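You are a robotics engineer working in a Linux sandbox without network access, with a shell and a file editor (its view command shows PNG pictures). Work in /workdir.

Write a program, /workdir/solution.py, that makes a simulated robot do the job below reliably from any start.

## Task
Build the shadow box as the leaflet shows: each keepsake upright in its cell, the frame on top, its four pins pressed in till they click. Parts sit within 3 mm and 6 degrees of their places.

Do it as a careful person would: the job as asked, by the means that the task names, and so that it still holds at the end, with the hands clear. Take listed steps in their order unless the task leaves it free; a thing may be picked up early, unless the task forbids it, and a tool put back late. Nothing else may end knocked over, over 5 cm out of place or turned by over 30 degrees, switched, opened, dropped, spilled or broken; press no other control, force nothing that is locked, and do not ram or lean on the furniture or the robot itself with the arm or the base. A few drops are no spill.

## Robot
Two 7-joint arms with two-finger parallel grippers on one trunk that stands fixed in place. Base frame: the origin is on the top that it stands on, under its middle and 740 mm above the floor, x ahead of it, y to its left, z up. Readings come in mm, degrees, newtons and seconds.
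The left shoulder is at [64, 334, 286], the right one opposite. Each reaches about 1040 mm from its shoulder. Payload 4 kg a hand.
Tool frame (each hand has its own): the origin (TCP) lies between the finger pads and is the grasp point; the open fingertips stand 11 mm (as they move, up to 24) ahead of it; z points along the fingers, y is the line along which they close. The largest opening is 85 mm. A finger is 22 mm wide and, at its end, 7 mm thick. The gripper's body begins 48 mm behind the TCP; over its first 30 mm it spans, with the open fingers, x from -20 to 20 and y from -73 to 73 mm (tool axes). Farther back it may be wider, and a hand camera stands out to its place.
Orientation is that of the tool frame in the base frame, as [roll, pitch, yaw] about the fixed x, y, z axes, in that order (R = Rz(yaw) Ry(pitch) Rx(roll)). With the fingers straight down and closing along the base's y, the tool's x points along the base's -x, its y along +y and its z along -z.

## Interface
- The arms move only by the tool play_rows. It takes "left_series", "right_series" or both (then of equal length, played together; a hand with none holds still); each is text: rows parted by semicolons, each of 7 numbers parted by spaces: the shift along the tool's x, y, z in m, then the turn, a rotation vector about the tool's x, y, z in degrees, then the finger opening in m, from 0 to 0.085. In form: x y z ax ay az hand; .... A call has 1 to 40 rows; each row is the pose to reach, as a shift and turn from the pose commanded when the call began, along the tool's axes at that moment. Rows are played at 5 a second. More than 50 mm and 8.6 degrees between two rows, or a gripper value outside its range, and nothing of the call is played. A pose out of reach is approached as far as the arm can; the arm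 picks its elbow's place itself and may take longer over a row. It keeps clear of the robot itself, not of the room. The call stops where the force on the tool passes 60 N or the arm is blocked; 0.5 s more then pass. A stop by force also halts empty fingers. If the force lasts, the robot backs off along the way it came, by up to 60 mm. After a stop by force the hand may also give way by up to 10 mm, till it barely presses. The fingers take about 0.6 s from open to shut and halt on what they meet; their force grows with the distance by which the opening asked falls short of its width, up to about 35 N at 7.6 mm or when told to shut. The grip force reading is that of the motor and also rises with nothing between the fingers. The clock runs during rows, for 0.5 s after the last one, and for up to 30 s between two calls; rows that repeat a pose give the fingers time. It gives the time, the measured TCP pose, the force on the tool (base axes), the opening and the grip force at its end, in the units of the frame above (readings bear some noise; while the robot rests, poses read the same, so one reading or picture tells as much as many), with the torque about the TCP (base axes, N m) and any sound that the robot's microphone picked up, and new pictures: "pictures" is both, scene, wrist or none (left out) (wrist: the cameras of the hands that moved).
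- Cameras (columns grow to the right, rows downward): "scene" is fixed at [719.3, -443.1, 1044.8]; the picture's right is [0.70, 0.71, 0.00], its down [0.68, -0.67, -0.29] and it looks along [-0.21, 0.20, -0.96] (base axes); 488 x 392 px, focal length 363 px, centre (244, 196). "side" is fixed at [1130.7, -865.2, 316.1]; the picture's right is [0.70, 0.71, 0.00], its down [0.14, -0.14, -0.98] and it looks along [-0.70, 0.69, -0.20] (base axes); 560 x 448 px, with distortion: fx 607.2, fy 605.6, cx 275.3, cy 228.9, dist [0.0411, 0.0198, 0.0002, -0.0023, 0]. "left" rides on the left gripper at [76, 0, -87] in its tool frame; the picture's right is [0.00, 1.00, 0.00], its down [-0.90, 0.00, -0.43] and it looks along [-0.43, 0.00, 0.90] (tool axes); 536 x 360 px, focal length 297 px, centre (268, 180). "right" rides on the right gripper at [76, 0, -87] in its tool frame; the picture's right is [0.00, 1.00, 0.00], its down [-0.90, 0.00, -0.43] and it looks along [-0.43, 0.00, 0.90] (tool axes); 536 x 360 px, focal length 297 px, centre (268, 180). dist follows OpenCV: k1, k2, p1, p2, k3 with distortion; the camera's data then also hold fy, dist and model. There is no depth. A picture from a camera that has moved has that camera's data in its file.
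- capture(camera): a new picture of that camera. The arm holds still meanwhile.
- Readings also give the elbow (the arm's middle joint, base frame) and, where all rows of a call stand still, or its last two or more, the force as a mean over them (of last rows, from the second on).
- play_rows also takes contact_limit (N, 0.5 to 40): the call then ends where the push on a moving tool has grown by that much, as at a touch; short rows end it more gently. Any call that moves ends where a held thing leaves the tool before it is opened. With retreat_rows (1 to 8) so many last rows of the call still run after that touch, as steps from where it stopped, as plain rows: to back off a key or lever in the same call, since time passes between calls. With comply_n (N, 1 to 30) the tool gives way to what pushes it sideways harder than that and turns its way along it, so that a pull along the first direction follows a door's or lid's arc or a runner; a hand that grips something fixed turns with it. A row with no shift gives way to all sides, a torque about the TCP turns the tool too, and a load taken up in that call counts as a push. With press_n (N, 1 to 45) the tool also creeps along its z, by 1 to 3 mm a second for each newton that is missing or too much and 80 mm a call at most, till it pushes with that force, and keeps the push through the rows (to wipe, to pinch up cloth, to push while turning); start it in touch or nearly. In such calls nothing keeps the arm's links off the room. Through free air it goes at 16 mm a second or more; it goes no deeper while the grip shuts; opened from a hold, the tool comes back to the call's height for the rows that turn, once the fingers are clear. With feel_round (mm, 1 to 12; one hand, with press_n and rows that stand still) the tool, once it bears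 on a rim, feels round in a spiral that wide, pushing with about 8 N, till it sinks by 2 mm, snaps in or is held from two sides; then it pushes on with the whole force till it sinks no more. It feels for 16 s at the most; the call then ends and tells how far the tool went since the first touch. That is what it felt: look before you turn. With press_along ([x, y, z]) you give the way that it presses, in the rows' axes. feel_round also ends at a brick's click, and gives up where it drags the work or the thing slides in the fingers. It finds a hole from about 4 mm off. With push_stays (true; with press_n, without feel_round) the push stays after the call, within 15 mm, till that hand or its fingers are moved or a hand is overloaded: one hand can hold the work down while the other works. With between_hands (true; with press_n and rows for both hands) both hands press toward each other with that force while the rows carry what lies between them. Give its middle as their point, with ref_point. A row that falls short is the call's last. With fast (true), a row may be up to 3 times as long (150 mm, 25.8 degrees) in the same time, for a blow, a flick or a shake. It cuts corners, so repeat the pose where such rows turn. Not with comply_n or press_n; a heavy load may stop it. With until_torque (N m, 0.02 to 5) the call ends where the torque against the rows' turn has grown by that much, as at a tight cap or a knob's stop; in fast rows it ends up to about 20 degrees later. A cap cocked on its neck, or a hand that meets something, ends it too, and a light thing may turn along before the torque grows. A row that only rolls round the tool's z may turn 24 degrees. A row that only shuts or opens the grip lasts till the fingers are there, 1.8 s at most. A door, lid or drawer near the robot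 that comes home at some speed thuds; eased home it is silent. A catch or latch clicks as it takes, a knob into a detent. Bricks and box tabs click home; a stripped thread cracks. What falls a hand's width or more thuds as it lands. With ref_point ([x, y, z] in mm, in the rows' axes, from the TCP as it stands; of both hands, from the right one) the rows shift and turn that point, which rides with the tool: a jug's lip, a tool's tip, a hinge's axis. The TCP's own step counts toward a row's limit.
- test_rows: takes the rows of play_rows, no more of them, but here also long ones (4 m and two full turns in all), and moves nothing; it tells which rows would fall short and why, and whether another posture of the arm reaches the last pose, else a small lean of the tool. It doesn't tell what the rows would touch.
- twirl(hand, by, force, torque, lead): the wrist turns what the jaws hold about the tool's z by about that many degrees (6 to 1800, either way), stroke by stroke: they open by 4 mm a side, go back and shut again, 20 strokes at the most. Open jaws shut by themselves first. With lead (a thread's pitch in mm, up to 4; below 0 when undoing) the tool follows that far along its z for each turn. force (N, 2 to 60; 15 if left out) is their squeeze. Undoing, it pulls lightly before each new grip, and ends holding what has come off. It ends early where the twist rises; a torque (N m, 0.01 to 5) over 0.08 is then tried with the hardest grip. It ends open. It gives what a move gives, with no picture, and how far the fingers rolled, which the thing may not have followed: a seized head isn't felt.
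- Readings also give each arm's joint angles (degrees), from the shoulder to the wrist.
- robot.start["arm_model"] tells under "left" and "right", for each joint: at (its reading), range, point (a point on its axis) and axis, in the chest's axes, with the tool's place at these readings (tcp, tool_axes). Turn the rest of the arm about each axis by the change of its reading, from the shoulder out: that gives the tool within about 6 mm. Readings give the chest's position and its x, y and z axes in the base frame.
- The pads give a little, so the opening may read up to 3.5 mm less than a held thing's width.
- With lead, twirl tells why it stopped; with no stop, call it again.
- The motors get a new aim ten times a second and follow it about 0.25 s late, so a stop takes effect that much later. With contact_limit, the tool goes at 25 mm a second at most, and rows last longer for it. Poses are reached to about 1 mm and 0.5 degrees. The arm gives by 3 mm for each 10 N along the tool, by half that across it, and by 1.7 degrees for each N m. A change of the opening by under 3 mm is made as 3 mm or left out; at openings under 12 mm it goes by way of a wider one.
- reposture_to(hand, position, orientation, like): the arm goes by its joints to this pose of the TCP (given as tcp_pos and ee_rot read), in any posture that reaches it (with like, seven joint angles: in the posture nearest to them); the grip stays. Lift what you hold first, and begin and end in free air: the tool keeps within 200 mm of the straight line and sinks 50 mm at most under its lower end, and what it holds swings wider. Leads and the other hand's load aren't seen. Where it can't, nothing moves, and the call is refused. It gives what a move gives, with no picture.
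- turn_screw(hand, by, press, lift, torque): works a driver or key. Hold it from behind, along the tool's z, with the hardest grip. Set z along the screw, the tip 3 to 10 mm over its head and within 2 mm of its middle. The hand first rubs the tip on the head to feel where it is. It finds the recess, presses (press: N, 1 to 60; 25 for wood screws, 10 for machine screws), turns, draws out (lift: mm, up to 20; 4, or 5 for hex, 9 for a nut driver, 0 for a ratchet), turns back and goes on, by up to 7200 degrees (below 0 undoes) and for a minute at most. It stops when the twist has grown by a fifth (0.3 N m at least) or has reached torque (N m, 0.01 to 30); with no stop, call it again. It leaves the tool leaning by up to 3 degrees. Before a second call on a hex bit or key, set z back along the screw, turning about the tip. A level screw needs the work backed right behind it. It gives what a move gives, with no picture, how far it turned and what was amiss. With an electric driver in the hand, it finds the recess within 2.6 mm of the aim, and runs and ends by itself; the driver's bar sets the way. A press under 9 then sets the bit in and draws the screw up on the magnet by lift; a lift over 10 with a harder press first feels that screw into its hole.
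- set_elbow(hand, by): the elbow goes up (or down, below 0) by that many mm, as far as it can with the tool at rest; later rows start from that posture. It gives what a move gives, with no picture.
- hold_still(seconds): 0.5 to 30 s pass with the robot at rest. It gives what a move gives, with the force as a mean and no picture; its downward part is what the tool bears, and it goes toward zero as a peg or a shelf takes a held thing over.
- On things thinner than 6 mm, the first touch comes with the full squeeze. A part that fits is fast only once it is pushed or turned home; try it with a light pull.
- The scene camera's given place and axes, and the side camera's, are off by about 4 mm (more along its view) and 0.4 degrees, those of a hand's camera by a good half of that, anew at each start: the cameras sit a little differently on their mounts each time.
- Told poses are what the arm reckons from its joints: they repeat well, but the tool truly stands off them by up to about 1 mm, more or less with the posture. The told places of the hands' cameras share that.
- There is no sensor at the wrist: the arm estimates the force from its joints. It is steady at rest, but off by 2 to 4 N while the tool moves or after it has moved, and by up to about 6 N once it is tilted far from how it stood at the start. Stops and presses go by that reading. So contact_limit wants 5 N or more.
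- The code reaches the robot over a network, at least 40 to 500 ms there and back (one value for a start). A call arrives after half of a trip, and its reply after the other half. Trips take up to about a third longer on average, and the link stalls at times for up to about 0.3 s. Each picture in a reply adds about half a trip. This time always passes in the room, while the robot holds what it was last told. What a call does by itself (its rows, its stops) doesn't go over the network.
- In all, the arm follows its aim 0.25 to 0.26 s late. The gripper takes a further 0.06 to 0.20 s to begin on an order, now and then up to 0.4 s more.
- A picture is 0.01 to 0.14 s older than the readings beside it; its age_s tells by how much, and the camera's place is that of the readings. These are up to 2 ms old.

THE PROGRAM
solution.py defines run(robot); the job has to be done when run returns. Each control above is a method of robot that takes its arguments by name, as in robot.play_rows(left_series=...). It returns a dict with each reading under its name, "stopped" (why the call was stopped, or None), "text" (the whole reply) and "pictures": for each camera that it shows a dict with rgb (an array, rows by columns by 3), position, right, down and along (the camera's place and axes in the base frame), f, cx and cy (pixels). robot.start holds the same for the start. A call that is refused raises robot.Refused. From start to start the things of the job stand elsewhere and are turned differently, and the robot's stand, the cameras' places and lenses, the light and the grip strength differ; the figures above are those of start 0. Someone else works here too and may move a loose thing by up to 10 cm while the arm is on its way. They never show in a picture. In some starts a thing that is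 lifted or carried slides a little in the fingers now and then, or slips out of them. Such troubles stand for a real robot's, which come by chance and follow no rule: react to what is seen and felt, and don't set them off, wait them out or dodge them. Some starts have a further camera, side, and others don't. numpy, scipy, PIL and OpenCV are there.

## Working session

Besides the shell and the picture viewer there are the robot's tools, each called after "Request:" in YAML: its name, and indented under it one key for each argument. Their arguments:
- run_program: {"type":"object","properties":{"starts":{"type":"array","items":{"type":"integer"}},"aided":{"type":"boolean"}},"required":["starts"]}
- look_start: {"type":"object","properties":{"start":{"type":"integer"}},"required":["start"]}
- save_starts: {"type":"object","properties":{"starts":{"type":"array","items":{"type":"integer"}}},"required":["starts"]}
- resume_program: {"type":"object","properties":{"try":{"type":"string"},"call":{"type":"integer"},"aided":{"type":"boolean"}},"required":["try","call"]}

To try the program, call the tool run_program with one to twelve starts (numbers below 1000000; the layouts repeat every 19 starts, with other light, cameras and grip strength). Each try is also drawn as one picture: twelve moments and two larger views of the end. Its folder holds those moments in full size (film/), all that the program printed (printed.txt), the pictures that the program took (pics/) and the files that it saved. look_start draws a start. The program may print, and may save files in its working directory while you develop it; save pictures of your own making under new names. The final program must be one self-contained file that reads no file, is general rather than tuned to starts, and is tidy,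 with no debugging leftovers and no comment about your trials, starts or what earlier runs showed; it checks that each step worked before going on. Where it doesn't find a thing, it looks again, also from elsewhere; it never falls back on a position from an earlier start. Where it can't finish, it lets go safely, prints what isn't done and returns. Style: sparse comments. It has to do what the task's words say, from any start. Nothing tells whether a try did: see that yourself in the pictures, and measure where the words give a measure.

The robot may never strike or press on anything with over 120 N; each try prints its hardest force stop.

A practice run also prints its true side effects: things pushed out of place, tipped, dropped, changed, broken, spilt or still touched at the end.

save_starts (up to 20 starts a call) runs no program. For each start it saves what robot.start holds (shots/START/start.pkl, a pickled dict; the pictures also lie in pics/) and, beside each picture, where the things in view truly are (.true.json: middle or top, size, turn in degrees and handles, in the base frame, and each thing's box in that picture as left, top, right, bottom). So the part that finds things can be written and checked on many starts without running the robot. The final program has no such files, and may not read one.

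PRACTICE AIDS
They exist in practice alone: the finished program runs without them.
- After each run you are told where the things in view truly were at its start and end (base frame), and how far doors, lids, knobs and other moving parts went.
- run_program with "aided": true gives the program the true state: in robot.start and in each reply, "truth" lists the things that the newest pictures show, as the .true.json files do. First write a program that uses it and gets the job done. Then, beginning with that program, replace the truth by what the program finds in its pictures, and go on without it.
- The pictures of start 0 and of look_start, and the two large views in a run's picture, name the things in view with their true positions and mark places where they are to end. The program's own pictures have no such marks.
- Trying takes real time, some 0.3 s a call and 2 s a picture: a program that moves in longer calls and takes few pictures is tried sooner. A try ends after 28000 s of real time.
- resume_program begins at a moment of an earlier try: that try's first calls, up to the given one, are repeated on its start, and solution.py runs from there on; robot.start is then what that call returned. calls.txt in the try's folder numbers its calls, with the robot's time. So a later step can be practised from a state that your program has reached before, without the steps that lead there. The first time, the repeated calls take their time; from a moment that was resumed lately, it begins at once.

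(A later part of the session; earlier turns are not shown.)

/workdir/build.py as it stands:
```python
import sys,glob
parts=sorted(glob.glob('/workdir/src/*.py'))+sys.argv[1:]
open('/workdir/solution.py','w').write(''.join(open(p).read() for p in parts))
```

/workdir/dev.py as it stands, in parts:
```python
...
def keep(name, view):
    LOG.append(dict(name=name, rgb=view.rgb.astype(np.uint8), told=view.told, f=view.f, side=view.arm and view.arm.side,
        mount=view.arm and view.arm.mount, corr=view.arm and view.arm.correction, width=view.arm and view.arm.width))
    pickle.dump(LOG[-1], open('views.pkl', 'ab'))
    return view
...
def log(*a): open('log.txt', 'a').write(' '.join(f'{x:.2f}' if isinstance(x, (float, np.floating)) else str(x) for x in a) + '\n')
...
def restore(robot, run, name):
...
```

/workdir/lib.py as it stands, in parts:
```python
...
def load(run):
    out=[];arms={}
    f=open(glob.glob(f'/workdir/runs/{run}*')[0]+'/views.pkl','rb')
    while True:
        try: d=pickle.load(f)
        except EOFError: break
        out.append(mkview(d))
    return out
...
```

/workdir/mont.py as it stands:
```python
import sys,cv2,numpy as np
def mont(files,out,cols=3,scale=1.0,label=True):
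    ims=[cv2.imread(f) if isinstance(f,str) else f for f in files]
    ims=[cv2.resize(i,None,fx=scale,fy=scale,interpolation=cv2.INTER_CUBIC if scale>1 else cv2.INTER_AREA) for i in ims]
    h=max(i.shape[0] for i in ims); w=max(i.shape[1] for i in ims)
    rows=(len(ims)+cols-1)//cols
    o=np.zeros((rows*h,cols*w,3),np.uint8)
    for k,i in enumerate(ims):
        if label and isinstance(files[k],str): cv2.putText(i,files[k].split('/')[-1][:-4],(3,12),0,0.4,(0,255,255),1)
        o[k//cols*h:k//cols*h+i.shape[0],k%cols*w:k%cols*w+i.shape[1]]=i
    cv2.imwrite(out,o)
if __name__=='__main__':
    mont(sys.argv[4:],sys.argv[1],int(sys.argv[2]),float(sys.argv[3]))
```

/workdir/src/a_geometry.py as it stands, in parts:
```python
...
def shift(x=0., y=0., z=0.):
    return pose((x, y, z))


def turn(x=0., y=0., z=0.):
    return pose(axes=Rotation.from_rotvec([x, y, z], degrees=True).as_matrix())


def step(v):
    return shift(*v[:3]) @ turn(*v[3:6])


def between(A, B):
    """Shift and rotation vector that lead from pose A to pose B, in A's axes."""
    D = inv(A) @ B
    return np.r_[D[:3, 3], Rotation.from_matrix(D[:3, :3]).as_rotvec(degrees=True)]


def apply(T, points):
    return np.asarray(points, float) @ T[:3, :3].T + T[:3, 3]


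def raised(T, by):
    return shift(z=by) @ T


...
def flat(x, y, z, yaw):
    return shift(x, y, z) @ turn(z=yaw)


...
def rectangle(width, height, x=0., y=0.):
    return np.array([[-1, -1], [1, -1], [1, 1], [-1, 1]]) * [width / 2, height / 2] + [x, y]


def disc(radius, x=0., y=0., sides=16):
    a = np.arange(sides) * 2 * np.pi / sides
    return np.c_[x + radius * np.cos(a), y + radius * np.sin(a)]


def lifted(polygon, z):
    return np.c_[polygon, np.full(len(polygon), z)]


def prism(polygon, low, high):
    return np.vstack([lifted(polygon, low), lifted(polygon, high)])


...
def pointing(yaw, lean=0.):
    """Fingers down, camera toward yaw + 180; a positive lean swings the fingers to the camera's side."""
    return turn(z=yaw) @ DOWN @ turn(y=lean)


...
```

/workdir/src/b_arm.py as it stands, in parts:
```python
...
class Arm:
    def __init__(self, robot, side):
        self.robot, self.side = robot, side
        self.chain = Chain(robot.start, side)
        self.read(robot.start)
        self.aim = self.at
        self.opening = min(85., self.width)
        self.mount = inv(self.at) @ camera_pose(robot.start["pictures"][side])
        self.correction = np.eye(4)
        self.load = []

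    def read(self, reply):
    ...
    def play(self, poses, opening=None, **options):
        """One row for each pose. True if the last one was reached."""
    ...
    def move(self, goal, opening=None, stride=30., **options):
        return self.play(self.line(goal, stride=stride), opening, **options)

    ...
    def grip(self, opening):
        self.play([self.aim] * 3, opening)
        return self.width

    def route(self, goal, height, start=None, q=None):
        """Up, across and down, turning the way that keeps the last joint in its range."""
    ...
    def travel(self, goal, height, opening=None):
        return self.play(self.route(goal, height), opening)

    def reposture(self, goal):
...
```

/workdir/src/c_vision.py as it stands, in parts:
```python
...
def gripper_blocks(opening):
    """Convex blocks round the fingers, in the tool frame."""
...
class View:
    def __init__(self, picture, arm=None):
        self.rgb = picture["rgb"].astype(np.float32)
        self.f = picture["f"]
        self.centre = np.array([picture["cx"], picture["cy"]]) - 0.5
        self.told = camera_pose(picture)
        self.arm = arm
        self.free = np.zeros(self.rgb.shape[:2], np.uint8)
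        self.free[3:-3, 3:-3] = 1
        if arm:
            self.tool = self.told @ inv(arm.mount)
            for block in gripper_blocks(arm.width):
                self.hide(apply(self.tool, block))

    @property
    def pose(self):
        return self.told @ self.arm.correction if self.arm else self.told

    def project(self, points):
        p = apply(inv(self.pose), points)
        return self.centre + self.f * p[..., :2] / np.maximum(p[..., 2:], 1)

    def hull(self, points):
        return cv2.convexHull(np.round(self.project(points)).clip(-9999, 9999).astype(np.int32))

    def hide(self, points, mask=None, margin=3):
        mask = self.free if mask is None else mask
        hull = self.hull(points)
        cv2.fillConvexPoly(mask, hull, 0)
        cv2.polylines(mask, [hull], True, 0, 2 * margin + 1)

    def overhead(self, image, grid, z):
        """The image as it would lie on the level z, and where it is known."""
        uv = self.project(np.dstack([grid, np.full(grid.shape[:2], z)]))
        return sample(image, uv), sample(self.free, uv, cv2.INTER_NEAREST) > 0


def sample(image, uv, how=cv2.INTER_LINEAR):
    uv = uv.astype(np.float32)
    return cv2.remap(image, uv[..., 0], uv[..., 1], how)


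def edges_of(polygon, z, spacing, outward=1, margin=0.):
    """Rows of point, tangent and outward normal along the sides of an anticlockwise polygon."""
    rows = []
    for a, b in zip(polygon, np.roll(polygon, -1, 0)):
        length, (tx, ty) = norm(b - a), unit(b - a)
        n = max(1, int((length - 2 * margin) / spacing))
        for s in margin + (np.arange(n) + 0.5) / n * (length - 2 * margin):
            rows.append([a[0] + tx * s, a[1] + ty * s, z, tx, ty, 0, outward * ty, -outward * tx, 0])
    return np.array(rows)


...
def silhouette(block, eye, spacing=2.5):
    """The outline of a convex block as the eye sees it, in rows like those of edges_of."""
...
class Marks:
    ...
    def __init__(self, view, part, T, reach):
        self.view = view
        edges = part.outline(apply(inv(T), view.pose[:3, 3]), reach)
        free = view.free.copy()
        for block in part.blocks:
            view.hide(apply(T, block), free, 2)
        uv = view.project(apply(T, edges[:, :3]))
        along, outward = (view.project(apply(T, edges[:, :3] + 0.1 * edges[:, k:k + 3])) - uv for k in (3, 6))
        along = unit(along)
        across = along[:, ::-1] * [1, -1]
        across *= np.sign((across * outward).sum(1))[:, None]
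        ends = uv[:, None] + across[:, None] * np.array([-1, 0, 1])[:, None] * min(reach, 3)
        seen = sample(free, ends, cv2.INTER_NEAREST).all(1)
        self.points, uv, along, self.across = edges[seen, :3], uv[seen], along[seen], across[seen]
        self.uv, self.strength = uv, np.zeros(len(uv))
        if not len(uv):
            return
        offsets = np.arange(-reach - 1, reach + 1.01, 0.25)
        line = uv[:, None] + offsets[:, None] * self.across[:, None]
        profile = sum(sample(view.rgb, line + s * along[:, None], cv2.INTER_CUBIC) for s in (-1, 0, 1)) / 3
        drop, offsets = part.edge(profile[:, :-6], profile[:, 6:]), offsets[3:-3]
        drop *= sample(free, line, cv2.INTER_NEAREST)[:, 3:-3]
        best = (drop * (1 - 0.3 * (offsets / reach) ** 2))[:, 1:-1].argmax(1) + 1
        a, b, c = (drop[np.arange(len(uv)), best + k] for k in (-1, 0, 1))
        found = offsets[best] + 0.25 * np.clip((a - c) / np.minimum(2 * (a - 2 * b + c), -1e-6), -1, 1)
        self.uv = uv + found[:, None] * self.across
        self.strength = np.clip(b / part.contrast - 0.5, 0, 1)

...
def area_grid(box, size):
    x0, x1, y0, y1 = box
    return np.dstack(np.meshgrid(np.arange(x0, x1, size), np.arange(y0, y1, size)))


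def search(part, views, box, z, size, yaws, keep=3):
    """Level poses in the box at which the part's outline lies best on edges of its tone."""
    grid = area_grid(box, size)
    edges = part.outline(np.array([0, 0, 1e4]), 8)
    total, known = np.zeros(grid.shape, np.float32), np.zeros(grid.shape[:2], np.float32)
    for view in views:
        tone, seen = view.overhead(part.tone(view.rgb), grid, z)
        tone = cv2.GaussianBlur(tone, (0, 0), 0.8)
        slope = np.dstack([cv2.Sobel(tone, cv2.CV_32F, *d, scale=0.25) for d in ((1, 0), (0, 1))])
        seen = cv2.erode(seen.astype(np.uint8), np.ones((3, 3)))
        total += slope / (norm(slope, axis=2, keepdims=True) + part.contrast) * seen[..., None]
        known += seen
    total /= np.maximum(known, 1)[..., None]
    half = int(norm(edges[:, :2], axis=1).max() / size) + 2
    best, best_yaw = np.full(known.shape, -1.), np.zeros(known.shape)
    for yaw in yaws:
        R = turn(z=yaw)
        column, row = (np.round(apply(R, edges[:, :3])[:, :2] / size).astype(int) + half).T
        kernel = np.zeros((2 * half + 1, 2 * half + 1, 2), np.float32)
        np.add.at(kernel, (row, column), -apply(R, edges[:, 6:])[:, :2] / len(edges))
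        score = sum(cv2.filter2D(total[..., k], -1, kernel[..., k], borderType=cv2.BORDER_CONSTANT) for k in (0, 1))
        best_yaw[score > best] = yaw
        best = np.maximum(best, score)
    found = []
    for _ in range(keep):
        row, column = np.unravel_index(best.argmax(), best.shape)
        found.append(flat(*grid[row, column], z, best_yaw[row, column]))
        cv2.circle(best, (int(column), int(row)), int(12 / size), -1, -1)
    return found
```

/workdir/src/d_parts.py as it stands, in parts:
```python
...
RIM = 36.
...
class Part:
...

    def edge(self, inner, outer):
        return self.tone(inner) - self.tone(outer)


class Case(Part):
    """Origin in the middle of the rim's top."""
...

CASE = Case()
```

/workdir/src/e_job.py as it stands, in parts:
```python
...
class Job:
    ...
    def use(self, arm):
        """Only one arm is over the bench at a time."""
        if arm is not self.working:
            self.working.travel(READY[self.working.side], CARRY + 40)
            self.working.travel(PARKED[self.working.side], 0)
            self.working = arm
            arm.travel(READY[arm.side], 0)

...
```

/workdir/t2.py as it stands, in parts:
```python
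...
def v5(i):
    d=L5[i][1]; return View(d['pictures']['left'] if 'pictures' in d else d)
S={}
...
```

View /workdir/v/a.png

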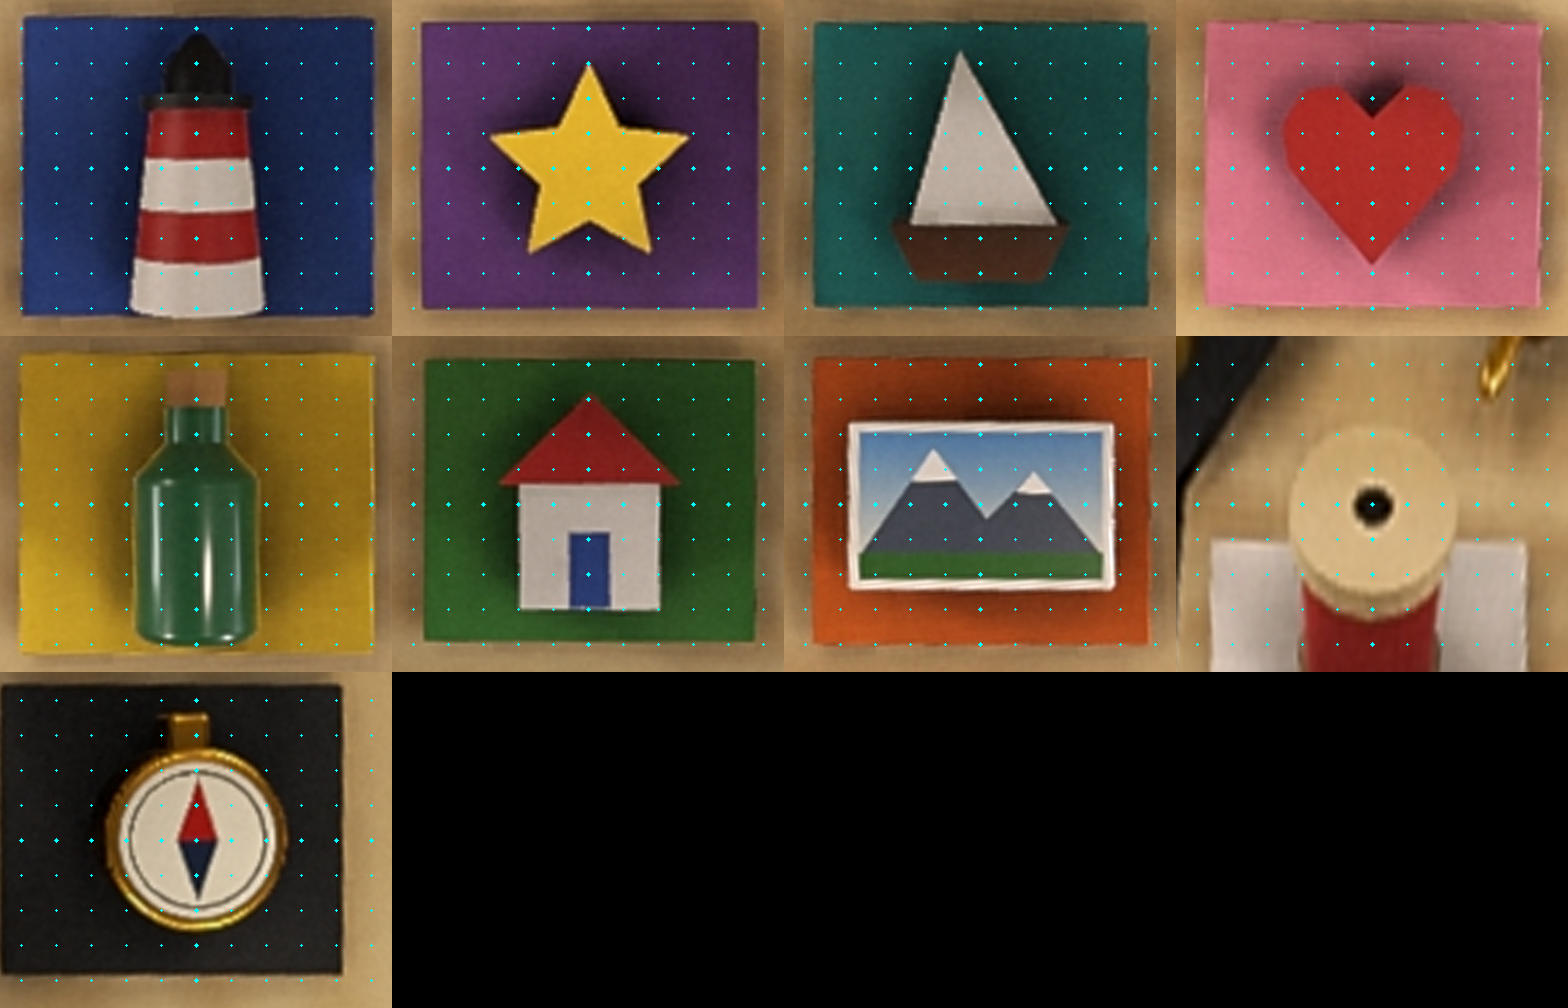

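```bash
cd /workdir
cat > exp.py <<'EOF'
def run(robot):
    job = restore(robot, '018', 'div'); R, L = job.right, job.left
    job.use(R)
    for z in (28, 25, 22, 18, 14, 10):
        R.travel(job.case @ shift(0, 0, z - RIM + 23.6) @ pointing(90), 0 if z < 28 else 100, 20)
        w = []
        for o in (28, 31, 34, 37, 40, 43, 46):
            R.grip(o); w.append((o, R.width, R.reply['right_grip_force']))
            if R.width < o - 2.5: break
        log(z, w); R.grip(20)
    R.move(raised(R.aim, 60))
EOF
python3 build.py dev.py exp.py
cat > t1.py <<'EOF'
from lib import *
ims=[]
for k in range(19):
    s=pickle.load(open(f'shots/{k}/start.pkl','rb')); v=View(s['pictures']['scene'])
    g=area_grid((-100,860,-460,300),3.2)[::-1]
    im=v.overhead(v.rgb,g,0)[0].astype(np.uint8)[...,::-1].copy()
    for x in range(0,801,200):
        for y in (-400,-200,0,200): cv2.circle(im,(int((x+100)/3.2),int((300-y)/3.2)),1,(255,0,255),-1)
    cv2.putText(im,str(k),(3,12),0,.45,(0,255,255),1); ims.append(im)
mont(ims,'v/a.png',5,1)
EOF
python3 t1.py
```

```text
(no output)
```

Request:
resume_program:
  try: "018_start11"
  call: 102

```text
start 11: the program ran to its end; ended at 337 s after 58 calls; force stops 0; side effects: none; picture: runs/020_start11/film.png
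truly, at the start (base frame, mm): keepsake case middle [505.0, -208.0, 18.0], turned 100.0 degrees; lighthouse tile middle [248.0, -205.0, 19.0], turned -3.0 degrees; star tile middle [333.0, -128.0, 17.0], turned 0.0 degrees; boat tile middle [163.0, -282.0, 18.0], turned 3.0 degrees; compass tile middle [112.0, -105.0, 15.0], turned 57.0 degrees; heart tile middle [333.0, -282.0, 18.0], turned 2.0 degrees; bottle tile middle [248.0, -128.0, 18.0], turned -2.0 degrees; house tile middle [248.0, -282.0, 18.0], turned 1.0 degrees; photo tile middle [333.0, -205.0, 17.0], turned -3.0 degrees; spool tile middle [163.0, -205.0, 20.0], turned 0.0 degrees; long divider middle [739.0, -339.0, 17.0], turned -2.0 degrees; short divider middle [742.0, -273.0, 17.0], turned -2.0 degrees; long divider middle [741.0, -306.0, 17.0], turned -2.0 degrees; short divider middle [744.0, -240.0, 17.0], turned -2.0 degrees; glazed frame middle [748.0, -129.0, 20.0], turned -2.0 degrees; corner pin middle [183.0, -107.0, 15.0], turned -110.0 degrees
truly, at the end (base frame, mm): keepsake case middle [506.0, -210.0, 18.0], turned 99.0 degrees; lighthouse tile middle [248.0, -205.0, 19.0], turned -3.0 degrees; star tile middle [333.0, -128.0, 17.0], turned 0.0 degrees; boat tile middle [163.0, -282.0, 18.0], turned 3.0 degrees; compass tile middle [112.0, -105.0, 15.0], turned 57.0 degrees; heart tile middle [333.0, -282.0, 18.0], turned 2.0 degrees; bottle tile middle [248.0, -128.0, 18.0], turned -2.0 degrees; house tile middle [248.0, -282.0, 18.0], turned 1.0 degrees; photo tile middle [333.0, -205.0, 17.0], turned -3.0 degrees; spool tile middle [163.0, -205.0, 20.0], turned 0.0 degrees; long divider middle [531.0, -206.0, 19.0], turned 99.0 degrees; short divider middle [511.0,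 -239.0, 19.0], turned -171.0 degrees; long divider middle [481.0, -214.0, 19.0], turned 99.0 degrees; short divider middle [502.0, -181.0, 19.0], turned 9.0 degrees; glazed frame middle [748.0, -131.0, 20.0], turned -2.0 degrees; corner pin middle [183.0, -107.0, 15.0], turned -110.0 degrees
```

```bash
cd /workdir; cat runs/020*/log.txt | cut -c1-250
```

```text
28 [(28, 27.9, 0.0), (31, 30.9, 0.0), (34, 34.0, 0.1), (37, 36.7, 0.0), (40, 40.1, 0.0), (43, 42.8, 0.1), (46, 45.9, 0.1)]
25 [(28, 27.9, 0.1), (31, 30.9, 0.0), (34, 34.0, 0.1), (37, 36.7, 0.0), (40, 40.1, 0.1), (43, 42.8, 0.0), (46, 46.2, 0.1)]
22 [(28, 28.6, 0.0), (31, 30.9, 0.0), (34, 33.7, 0.1), (37, 37.7, 0.2), (40, 41.1, 0.0), (43, 42.8, 0.0), (46, 47.3, 0.0)]
18 [(28, 27.9, 0.0), (31, 30.3, 0.0), (34, 34.0, 0.1), (37, 36.7, 0.0), (40, 40.5, 0.1), (43, 44.5, 0.0), (46, 44.5, 0.1)]
14 [(28, 28.6, 0.1), (31, 30.3, 0.1), (34, 34.0, 0.0), (37, 36.7, 0.1), (40, 40.5, 0.0), (43, 43.9, 0.0), (46, 46.9, 0.1)]
10 [(28, 27.9, 0.0), (31, 29.6, 0.0), (34, 33.7, 0.0), (37, 37.1, 0.0), (40, 40.1, 0.1), (43, 43.5, 0.1), (46, 47.6, 0.0)]
```

View /workdir/v/a.png

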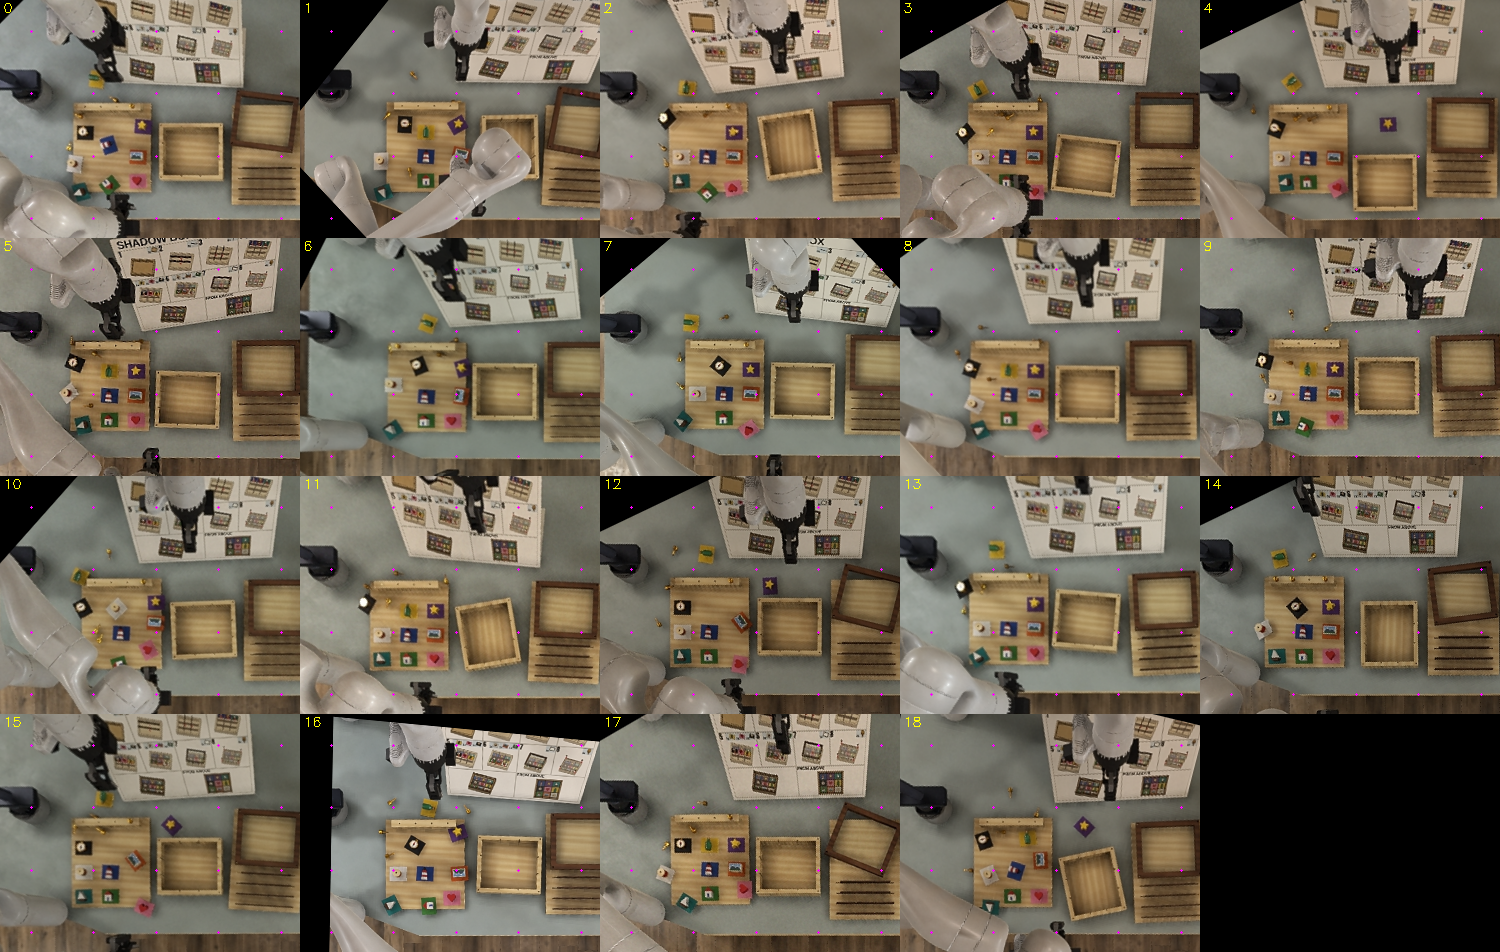

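```bash
cd /workdir
python3 - <<'EOF'
p='src/c_vision.py'; s=open(p).read()
old=s[s.index("        offsets = np.arange(-reach - 1"):s.index("        best = (drop")]
new='''        offsets = np.arange(-reach - 2.5, reach + 1.01, 0.25)
        line = uv[:, None] + offsets[:, None] * self.across[:, None]
        profile = sum(sample(view.rgb, line + s * along[:, None], cv2.INTER_CUBIC) for s in (-1, 0, 1)) / 3
        profile *= view.gain
        drop, offsets = part.edge(profile[:, :-12], profile[:, 6:-6], profile[:, 12:]), offsets[9:-3]
        drop *= sample(free, line, cv2.INTER_NEAREST)[:, 9:-3]
'''
s=s.replace(old,new)
s=s.replace("part.tone(view.rgb), grid, z)","part.tone(view.rgb * view.gain), grid, z)")
s=s.replace('''    def project(self, points):''','''    @property
    def gain(self):
        return self.arm.gain

    def colours(self, points):
        """Balanced colours at the points, and which of them are in sight."""
        uv = self.project(points)[None]
        return sample(self.rgb, uv)[0] * self.gain, sample(self.free, uv, cv2.INTER_NEAREST)[0] > 0

    def project(self, points):''')
s=s.replace("        return self.told @ self.arm.correction if self.arm else self.told","        return self.told @ self.arm.correction")
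s=s.replace('''    def __init__(self, picture, arm=None):''','''    def __init__(self, picture, arm):''')
s=s.replace('''        if arm:
            self.tool = self.told @ inv(arm.mount)
            for block in gripper_blocks(arm.width):
                self.hide(apply(self.tool, block))
''','''        self.tool = self.told @ inv(arm.mount)
        for block in gripper_blocks(arm.width):
            self.hide(apply(self.tool, block))
''')
s=s.replace('''def edges_of(polygon''','''def alike(rgb, colour, spread=1.):
    """1 for the same colour, falling toward 0 sooner with hue than with brightness."""
    d = np.log(np.maximum(rgb, 0) + 12) - np.log(np.float32(colour) + 12)
    level = d.mean(-1, keepdims=True)
    return np.exp(-(((d - level) ** 2).sum(-1) / 0.15 ** 2 + level[..., 0] ** 2 / 0.45 ** 2) / (2 * spread ** 2))


def inside(polygon, spacing=1.5, margin=0.8):
    grid = np.array(list(product(np.arange(-30, 30.1, spacing), repeat=2)))
    return grid[[cv2.pointPolygonTest(np.float32(polygon), tuple(p), True) > margin for p in grid]]


def edges_of(polygon''')
open(p,'w').write(s)

p='src/b_arm.py'; s=open(p).read()
s=s.replace("        self.load = []\n","        self.gain = np.ones(3, np.float32)\n")
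s=s.replace('''        return self.play(self.route(goal, height), opening)
''','''        arrived = self.play(self.route(goal, height), opening)
        if arrived:
            self.aim = self.aim @ step(0.25 * between(self.aim, self.at))
        return arrived
''')
open(p,'w').write(s)

p='src/d_parts.py'; s=open(p).read()
s=s.replace("    def edge(self, inner, outer):","    def edge(self, deep, inner, outer):")
s=s.replace('''CASE = Case()
''','''class Tile(Part):
    """Origin in the middle of the plate's top, y toward the top of the keepsake.

    The grip is the place along y, the keepsake's width there and the fingertips' height over the plate.
    """
    contrast, thickness = 10., 2.5
    plate = prism(rectangle(54, 46), -thickness, 0)

    def __init__(self, name, colour, height, grip, shape, faces):
        self.name, self.colour, self.height = name, colour, height
        self.grip_at, self.width, self.tip = grip
        self.shape = np.array(shape, float)
        self.blocks = [prism(self.shape, 0, height)]
        self.probes = [(paint, lifted(inside(polygon), z)) for paint, z, polygon in faces]

    def outline(self, eye, reach):
        return silhouette(self.plate, eye)

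    def tone(self, rgb):
        return 60 * alike(rgb, self.colour)

    def edge(self, deep, inner, outer):
        return norm(inner - outer, axis=-1) * np.minimum(1, 1.5 * alike(deep, self.colour, 1.5))

    def likeness(self, views, T):
        """How well the keepsake's colours lie where this pose puts them."""
        scores = []
        for view, (paint, points) in product(views, self.probes):
            colours, seen = view.colours(apply(T, points))
            if seen.mean() > 0.3:
                scores.append(alike(colours[seen], paint, 1.5).mean())
        return np.mean(scores) if scores else 0.


def star_points(k):
    a = np.radians(90 + 72 * k + np.array([-36, 0, 36]))
    return np.vstack([np.c_[np.cos(a), np.sin(a)] * [[7.2], [15], [7.2]], [0, 0]])


WHITE, RED, BLACK, BRASS = (190, 182, 170), (150, 42, 40), (28, 28, 26), (150, 100, 30)
TILES = [
    Tile("lighthouse", (34, 48, 90), 19.5, (-3, 19, 3), [(-9.5, -20), (9.5, -20), (7.7, 10), (0, 19.5), (-7.7, 10)],
         [(WHITE, 18.5, rectangle(8, 6, 0, -16.5)), (RED, 18, rectangle(8, 6, 0, -9.5)),
          (WHITE, 17.3, rectangle(8, 6, 0, -2.4)), (RED, 16.7, rectangle(8, 6, 0, 5)),
          (BLACK, 14, rectangle(5, 6, 0, 13))]),
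    Tile("star", (84, 51, 94), 15.5, (2, 28.5, 7), [star_points(k)[1] for k in range(5)],
         [((225, 180, 50), 15.5, star_points(k)) for k in range(5)]),
    Tile("boat", (31, 79, 72), 16.5, (-4, 25.6, 8), [(-9, -16.3), (9, -16.3), (12.8, -8), (-2.8, 17), (-12.8, -8)],
         [(WHITE, 16.5, [(-10, -8), (11, -8), (-2.8, 17)]), ((70, 42, 30), 16.5, rectangle(18, 8, 0, -12))]),
    Tile("compass", (36, 34, 33), 14.5, (0, 26, 6), np.vstack([disc(13), rectangle(6, 5, 0, 15.5)]),
         [((205, 190, 165), 14.5, rectangle(5, 9, -6, 0)), ((205, 190, 165), 14.5, rectangle(5, 9, 6, 0)),
          (RED, 14.5, rectangle(2, 5, 0, 2.3)), (BRASS, 10, rectangle(5, 5, 0, 15.7))]),
    Tile("heart", (195, 103, 116), 16.5, (2, 26, 8), [(0, -14), (13, 2), (12, 9), (7, 12), (-7, 12), (-12, 9), (-13, 2)],
         [((175, 42, 42), 16.5, polygon) for polygon in
          (disc(4, 8, 7), disc(4, -8, 7), [(0, -14), (5, -7), (-5, -7)])]),
    Tile("bottle", (161, 122, 29), 18.5, (-4, 18, 3), [(-9, -20), (9, -20), (9, 4), (4.3, 19), (-4.3, 19), (-9, 4)],
         [((42, 88, 48), 17, rectangle(10, 20, 0, -8)), ((160, 108, 62), 13, rectangle(6, 4.5, 0, 16.5)),
          ((42, 88, 48), 17, rectangle(10, 5, 0, -16))]),
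    Tile("house", (42, 73, 30), 17.5, (0, 26, 8), [(-10, -15), (10, -15), (13, 3), (0, 15.7), (-13, 3)],
         [(RED, 17.5, [(-13, 3), (13, 3), (0, 15.7)]), (WHITE, 17.5, rectangle(20, 7, 0, -0.5)),
          ((40, 60, 125), 17.5, rectangle(5.5, 11, 0, -9.5))]),
    Tile("photo", (142, 59, 21), 15.5, (0, 24, 7), rectangle(38, 24),
         [((55, 105, 45), 15.5, rectangle(34, 4, 0, -8.7)), ((100, 135, 165), 15.5, rectangle(18, 4.5, 7, 8)),
          ((72, 72, 84), 15.5, rectangle(22, 5, 0, -4.5))]),
    Tile("spool", (185, 175, 168), 21.5, (0, 24, 10), disc(12),
         [((215, 182, 125), 21.5, disc(4.5, x, y)) for x, y in disc(7, sides=4)]),
]
CASE = Case()
''')
open(p,'w').write(s)
p='dev.py'; s=open(p).read()
s=s.replace("width=view.arm and view.arm.width))","width=view.arm.width, gain=view.arm.gain))")
open(p,'w').write(s)
EOF
cat > t1.py <<'EOF'
from lib import *
S=pickle.load(open('tiles.pkl','rb'))
def mk(rgb,P,f):
    a=types.SimpleNamespace(mount=np.eye(4),correction=np.eye(4),width=85,gain=np.ones(3,np.float32))
    v=View(dict(rgb=rgb,f=f,cx=268,cy=180,position=P[:3,3],right=P[:3,0],down=P[:3,1],along=P[:3,2]),a); v.free[:]=1; return v
for t in TILES:
    print(t.name)
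    for rgb,P,f,T in S[t.name]:
        v=mk(rgb,P,f)
        print('   %.2f %.2f'%(t.likeness([v],T),t.likeness([v],T@turn(z=180))),[np.median(v.colours(apply(T,p))[0],0).astype(int).tolist() for _,p in t.probes], np.median(v.colours(apply(T,[[x,y,0] for x in (-24,24) for y in range(-20,21,4)]))[0],0).astype(int))
for run,c in (('012',flat(504.7,-209.5,36,99.7)),('013',flat(508.1,-191.7,36,0)),('018',flat(506.5,-210,36,99.4))):
    for v in load(run):
        if v.name=='cal':
            col,seen=v.colours(apply(c,edges_of(rectangle(189,165),0,4,1,12)[:,:3])); print(run,v.arm.side,np.median(col[seen],0))
EOF
python3 t1.py
```

```text
lighthouse
   0.92 0.08 [[188, 173, 159], [136, 34, 31], [189, 173, 159], [133, 33, 29], [20, 17, 16]] [34 47 89]
   0.77 0.10 [[166, 153, 140], [115, 26, 23], [171, 157, 143], [114, 26, 22], [30, 23, 20]] [32 45 87]
   0.78 0.14 [[187, 173, 160], [133, 48, 45], [188, 175, 162], [126, 48, 47], [46, 44, 42]] [33 46 89]
star
   0.95 0.66 [[224, 177, 43], [222, 175, 43], [217, 171, 42], [216, 170, 43], [222, 174, 44]] [83 50 94]
   0.79 0.62 [[191, 150, 32], [188, 146, 32], [181, 139, 30], [183, 141, 30], [188, 146, 32]] [67 39 77]
   0.80 0.62 [[192, 154, 52], [188, 151, 52], [182, 144, 46], [187, 148, 45], [191, 152, 49]] [65 38 72]
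boat
   0.98 0.40 [[186, 171, 158], [64, 39, 26]] [31 78 72]
   0.96 0.49 [[189, 175, 161], [54, 33, 21]] [31 80 75]
   0.96 0.49 [[180, 166, 153], [54, 32, 21]] [29 76 71]
compass
   0.62 0.50 [[201, 187, 161], [211, 196, 169], [151, 22, 18], [101, 62, 7]] [31 28 26]
   0.77 0.50 [[198, 184, 158], [211, 196, 169], [148, 37, 31], [111, 65, 7]] [31 30 27]
heart
   0.95 0.17 [[166, 45, 40], [172, 43, 38], [173, 45, 40]] [194 102 115]
   0.81 0.56 [[134, 28, 24], [134, 28, 24], [140, 29, 24]] [163  83  95]
   0.57 0.39 [[149, 50, 45], [150, 54, 49], [150, 52, 47]] [155  79  90]
bottle
   0.79 0.17 [[47, 78, 49], [129, 87, 46], [50, 82, 53]] [161 121  28]
   0.89 0.13 [[37, 67, 40], [133, 90, 47], [40, 71, 44]] [149 112  26]
   0.77 0.11 [[41, 77, 47], [130, 90, 48], [48, 83, 54]] [164 123  30]
house
   0.90 0.25 [[127, 30, 26], [175, 162, 150], [41, 57, 106]] [42 73 30]
   0.88 0.24 [[130, 29, 25], [175, 161, 146], [35, 51, 100]] [46 84 35]
   0.81 0.30 [[140, 48, 43], [189, 176, 162], [54, 69, 121]] [51 85 37]
photo
   0.91 0.20 [[59, 91, 48], [94, 125, 157], [70, 72, 79]] [137  56  20]
   0.84 0.24 [[40, 66, 33], [75, 98, 124], [50, 52, 57]] [110  43  15]
   0.84 0.25 [[43, 68, 33], [69, 93, 119], [52, 56, 60]] [115  53  19]
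spool
   0.98 0.98 [[208, 174, 124], [201, 167, 111], [210, 177, 128], [213, 181, 132]] [196 178 165]
   0.92 0.92 [[192, 164, 125], [190, 161, 118], [198, 171, 133], [196, 170, 131]] [164 150 130]
012 right [174.49 146.39  96.66]
012 right [171.53 143.45  95.78]
012 right [174.11 143.85  94.94]
012 right [181.92 150.28 100.87]
013 right [156.51 130.95  89.37]
013 right [155.57 132.07  92.39]
013 right [155.63 128.5   88.69]
013 right [151.52 127.76  90.65]
018 right [202.54 170.79 116.06]
018 right [202.54 169.6  114.84]
018 right [200.15 167.43 114.56]
018 right [198.05 164.59 112.06]
018 left [202.38 166.09 111.56]
018 left [197.69 161.26 108.29]
018 left [195.18 161.95 109.57]
018 left [198.48 164.   110.29]
```

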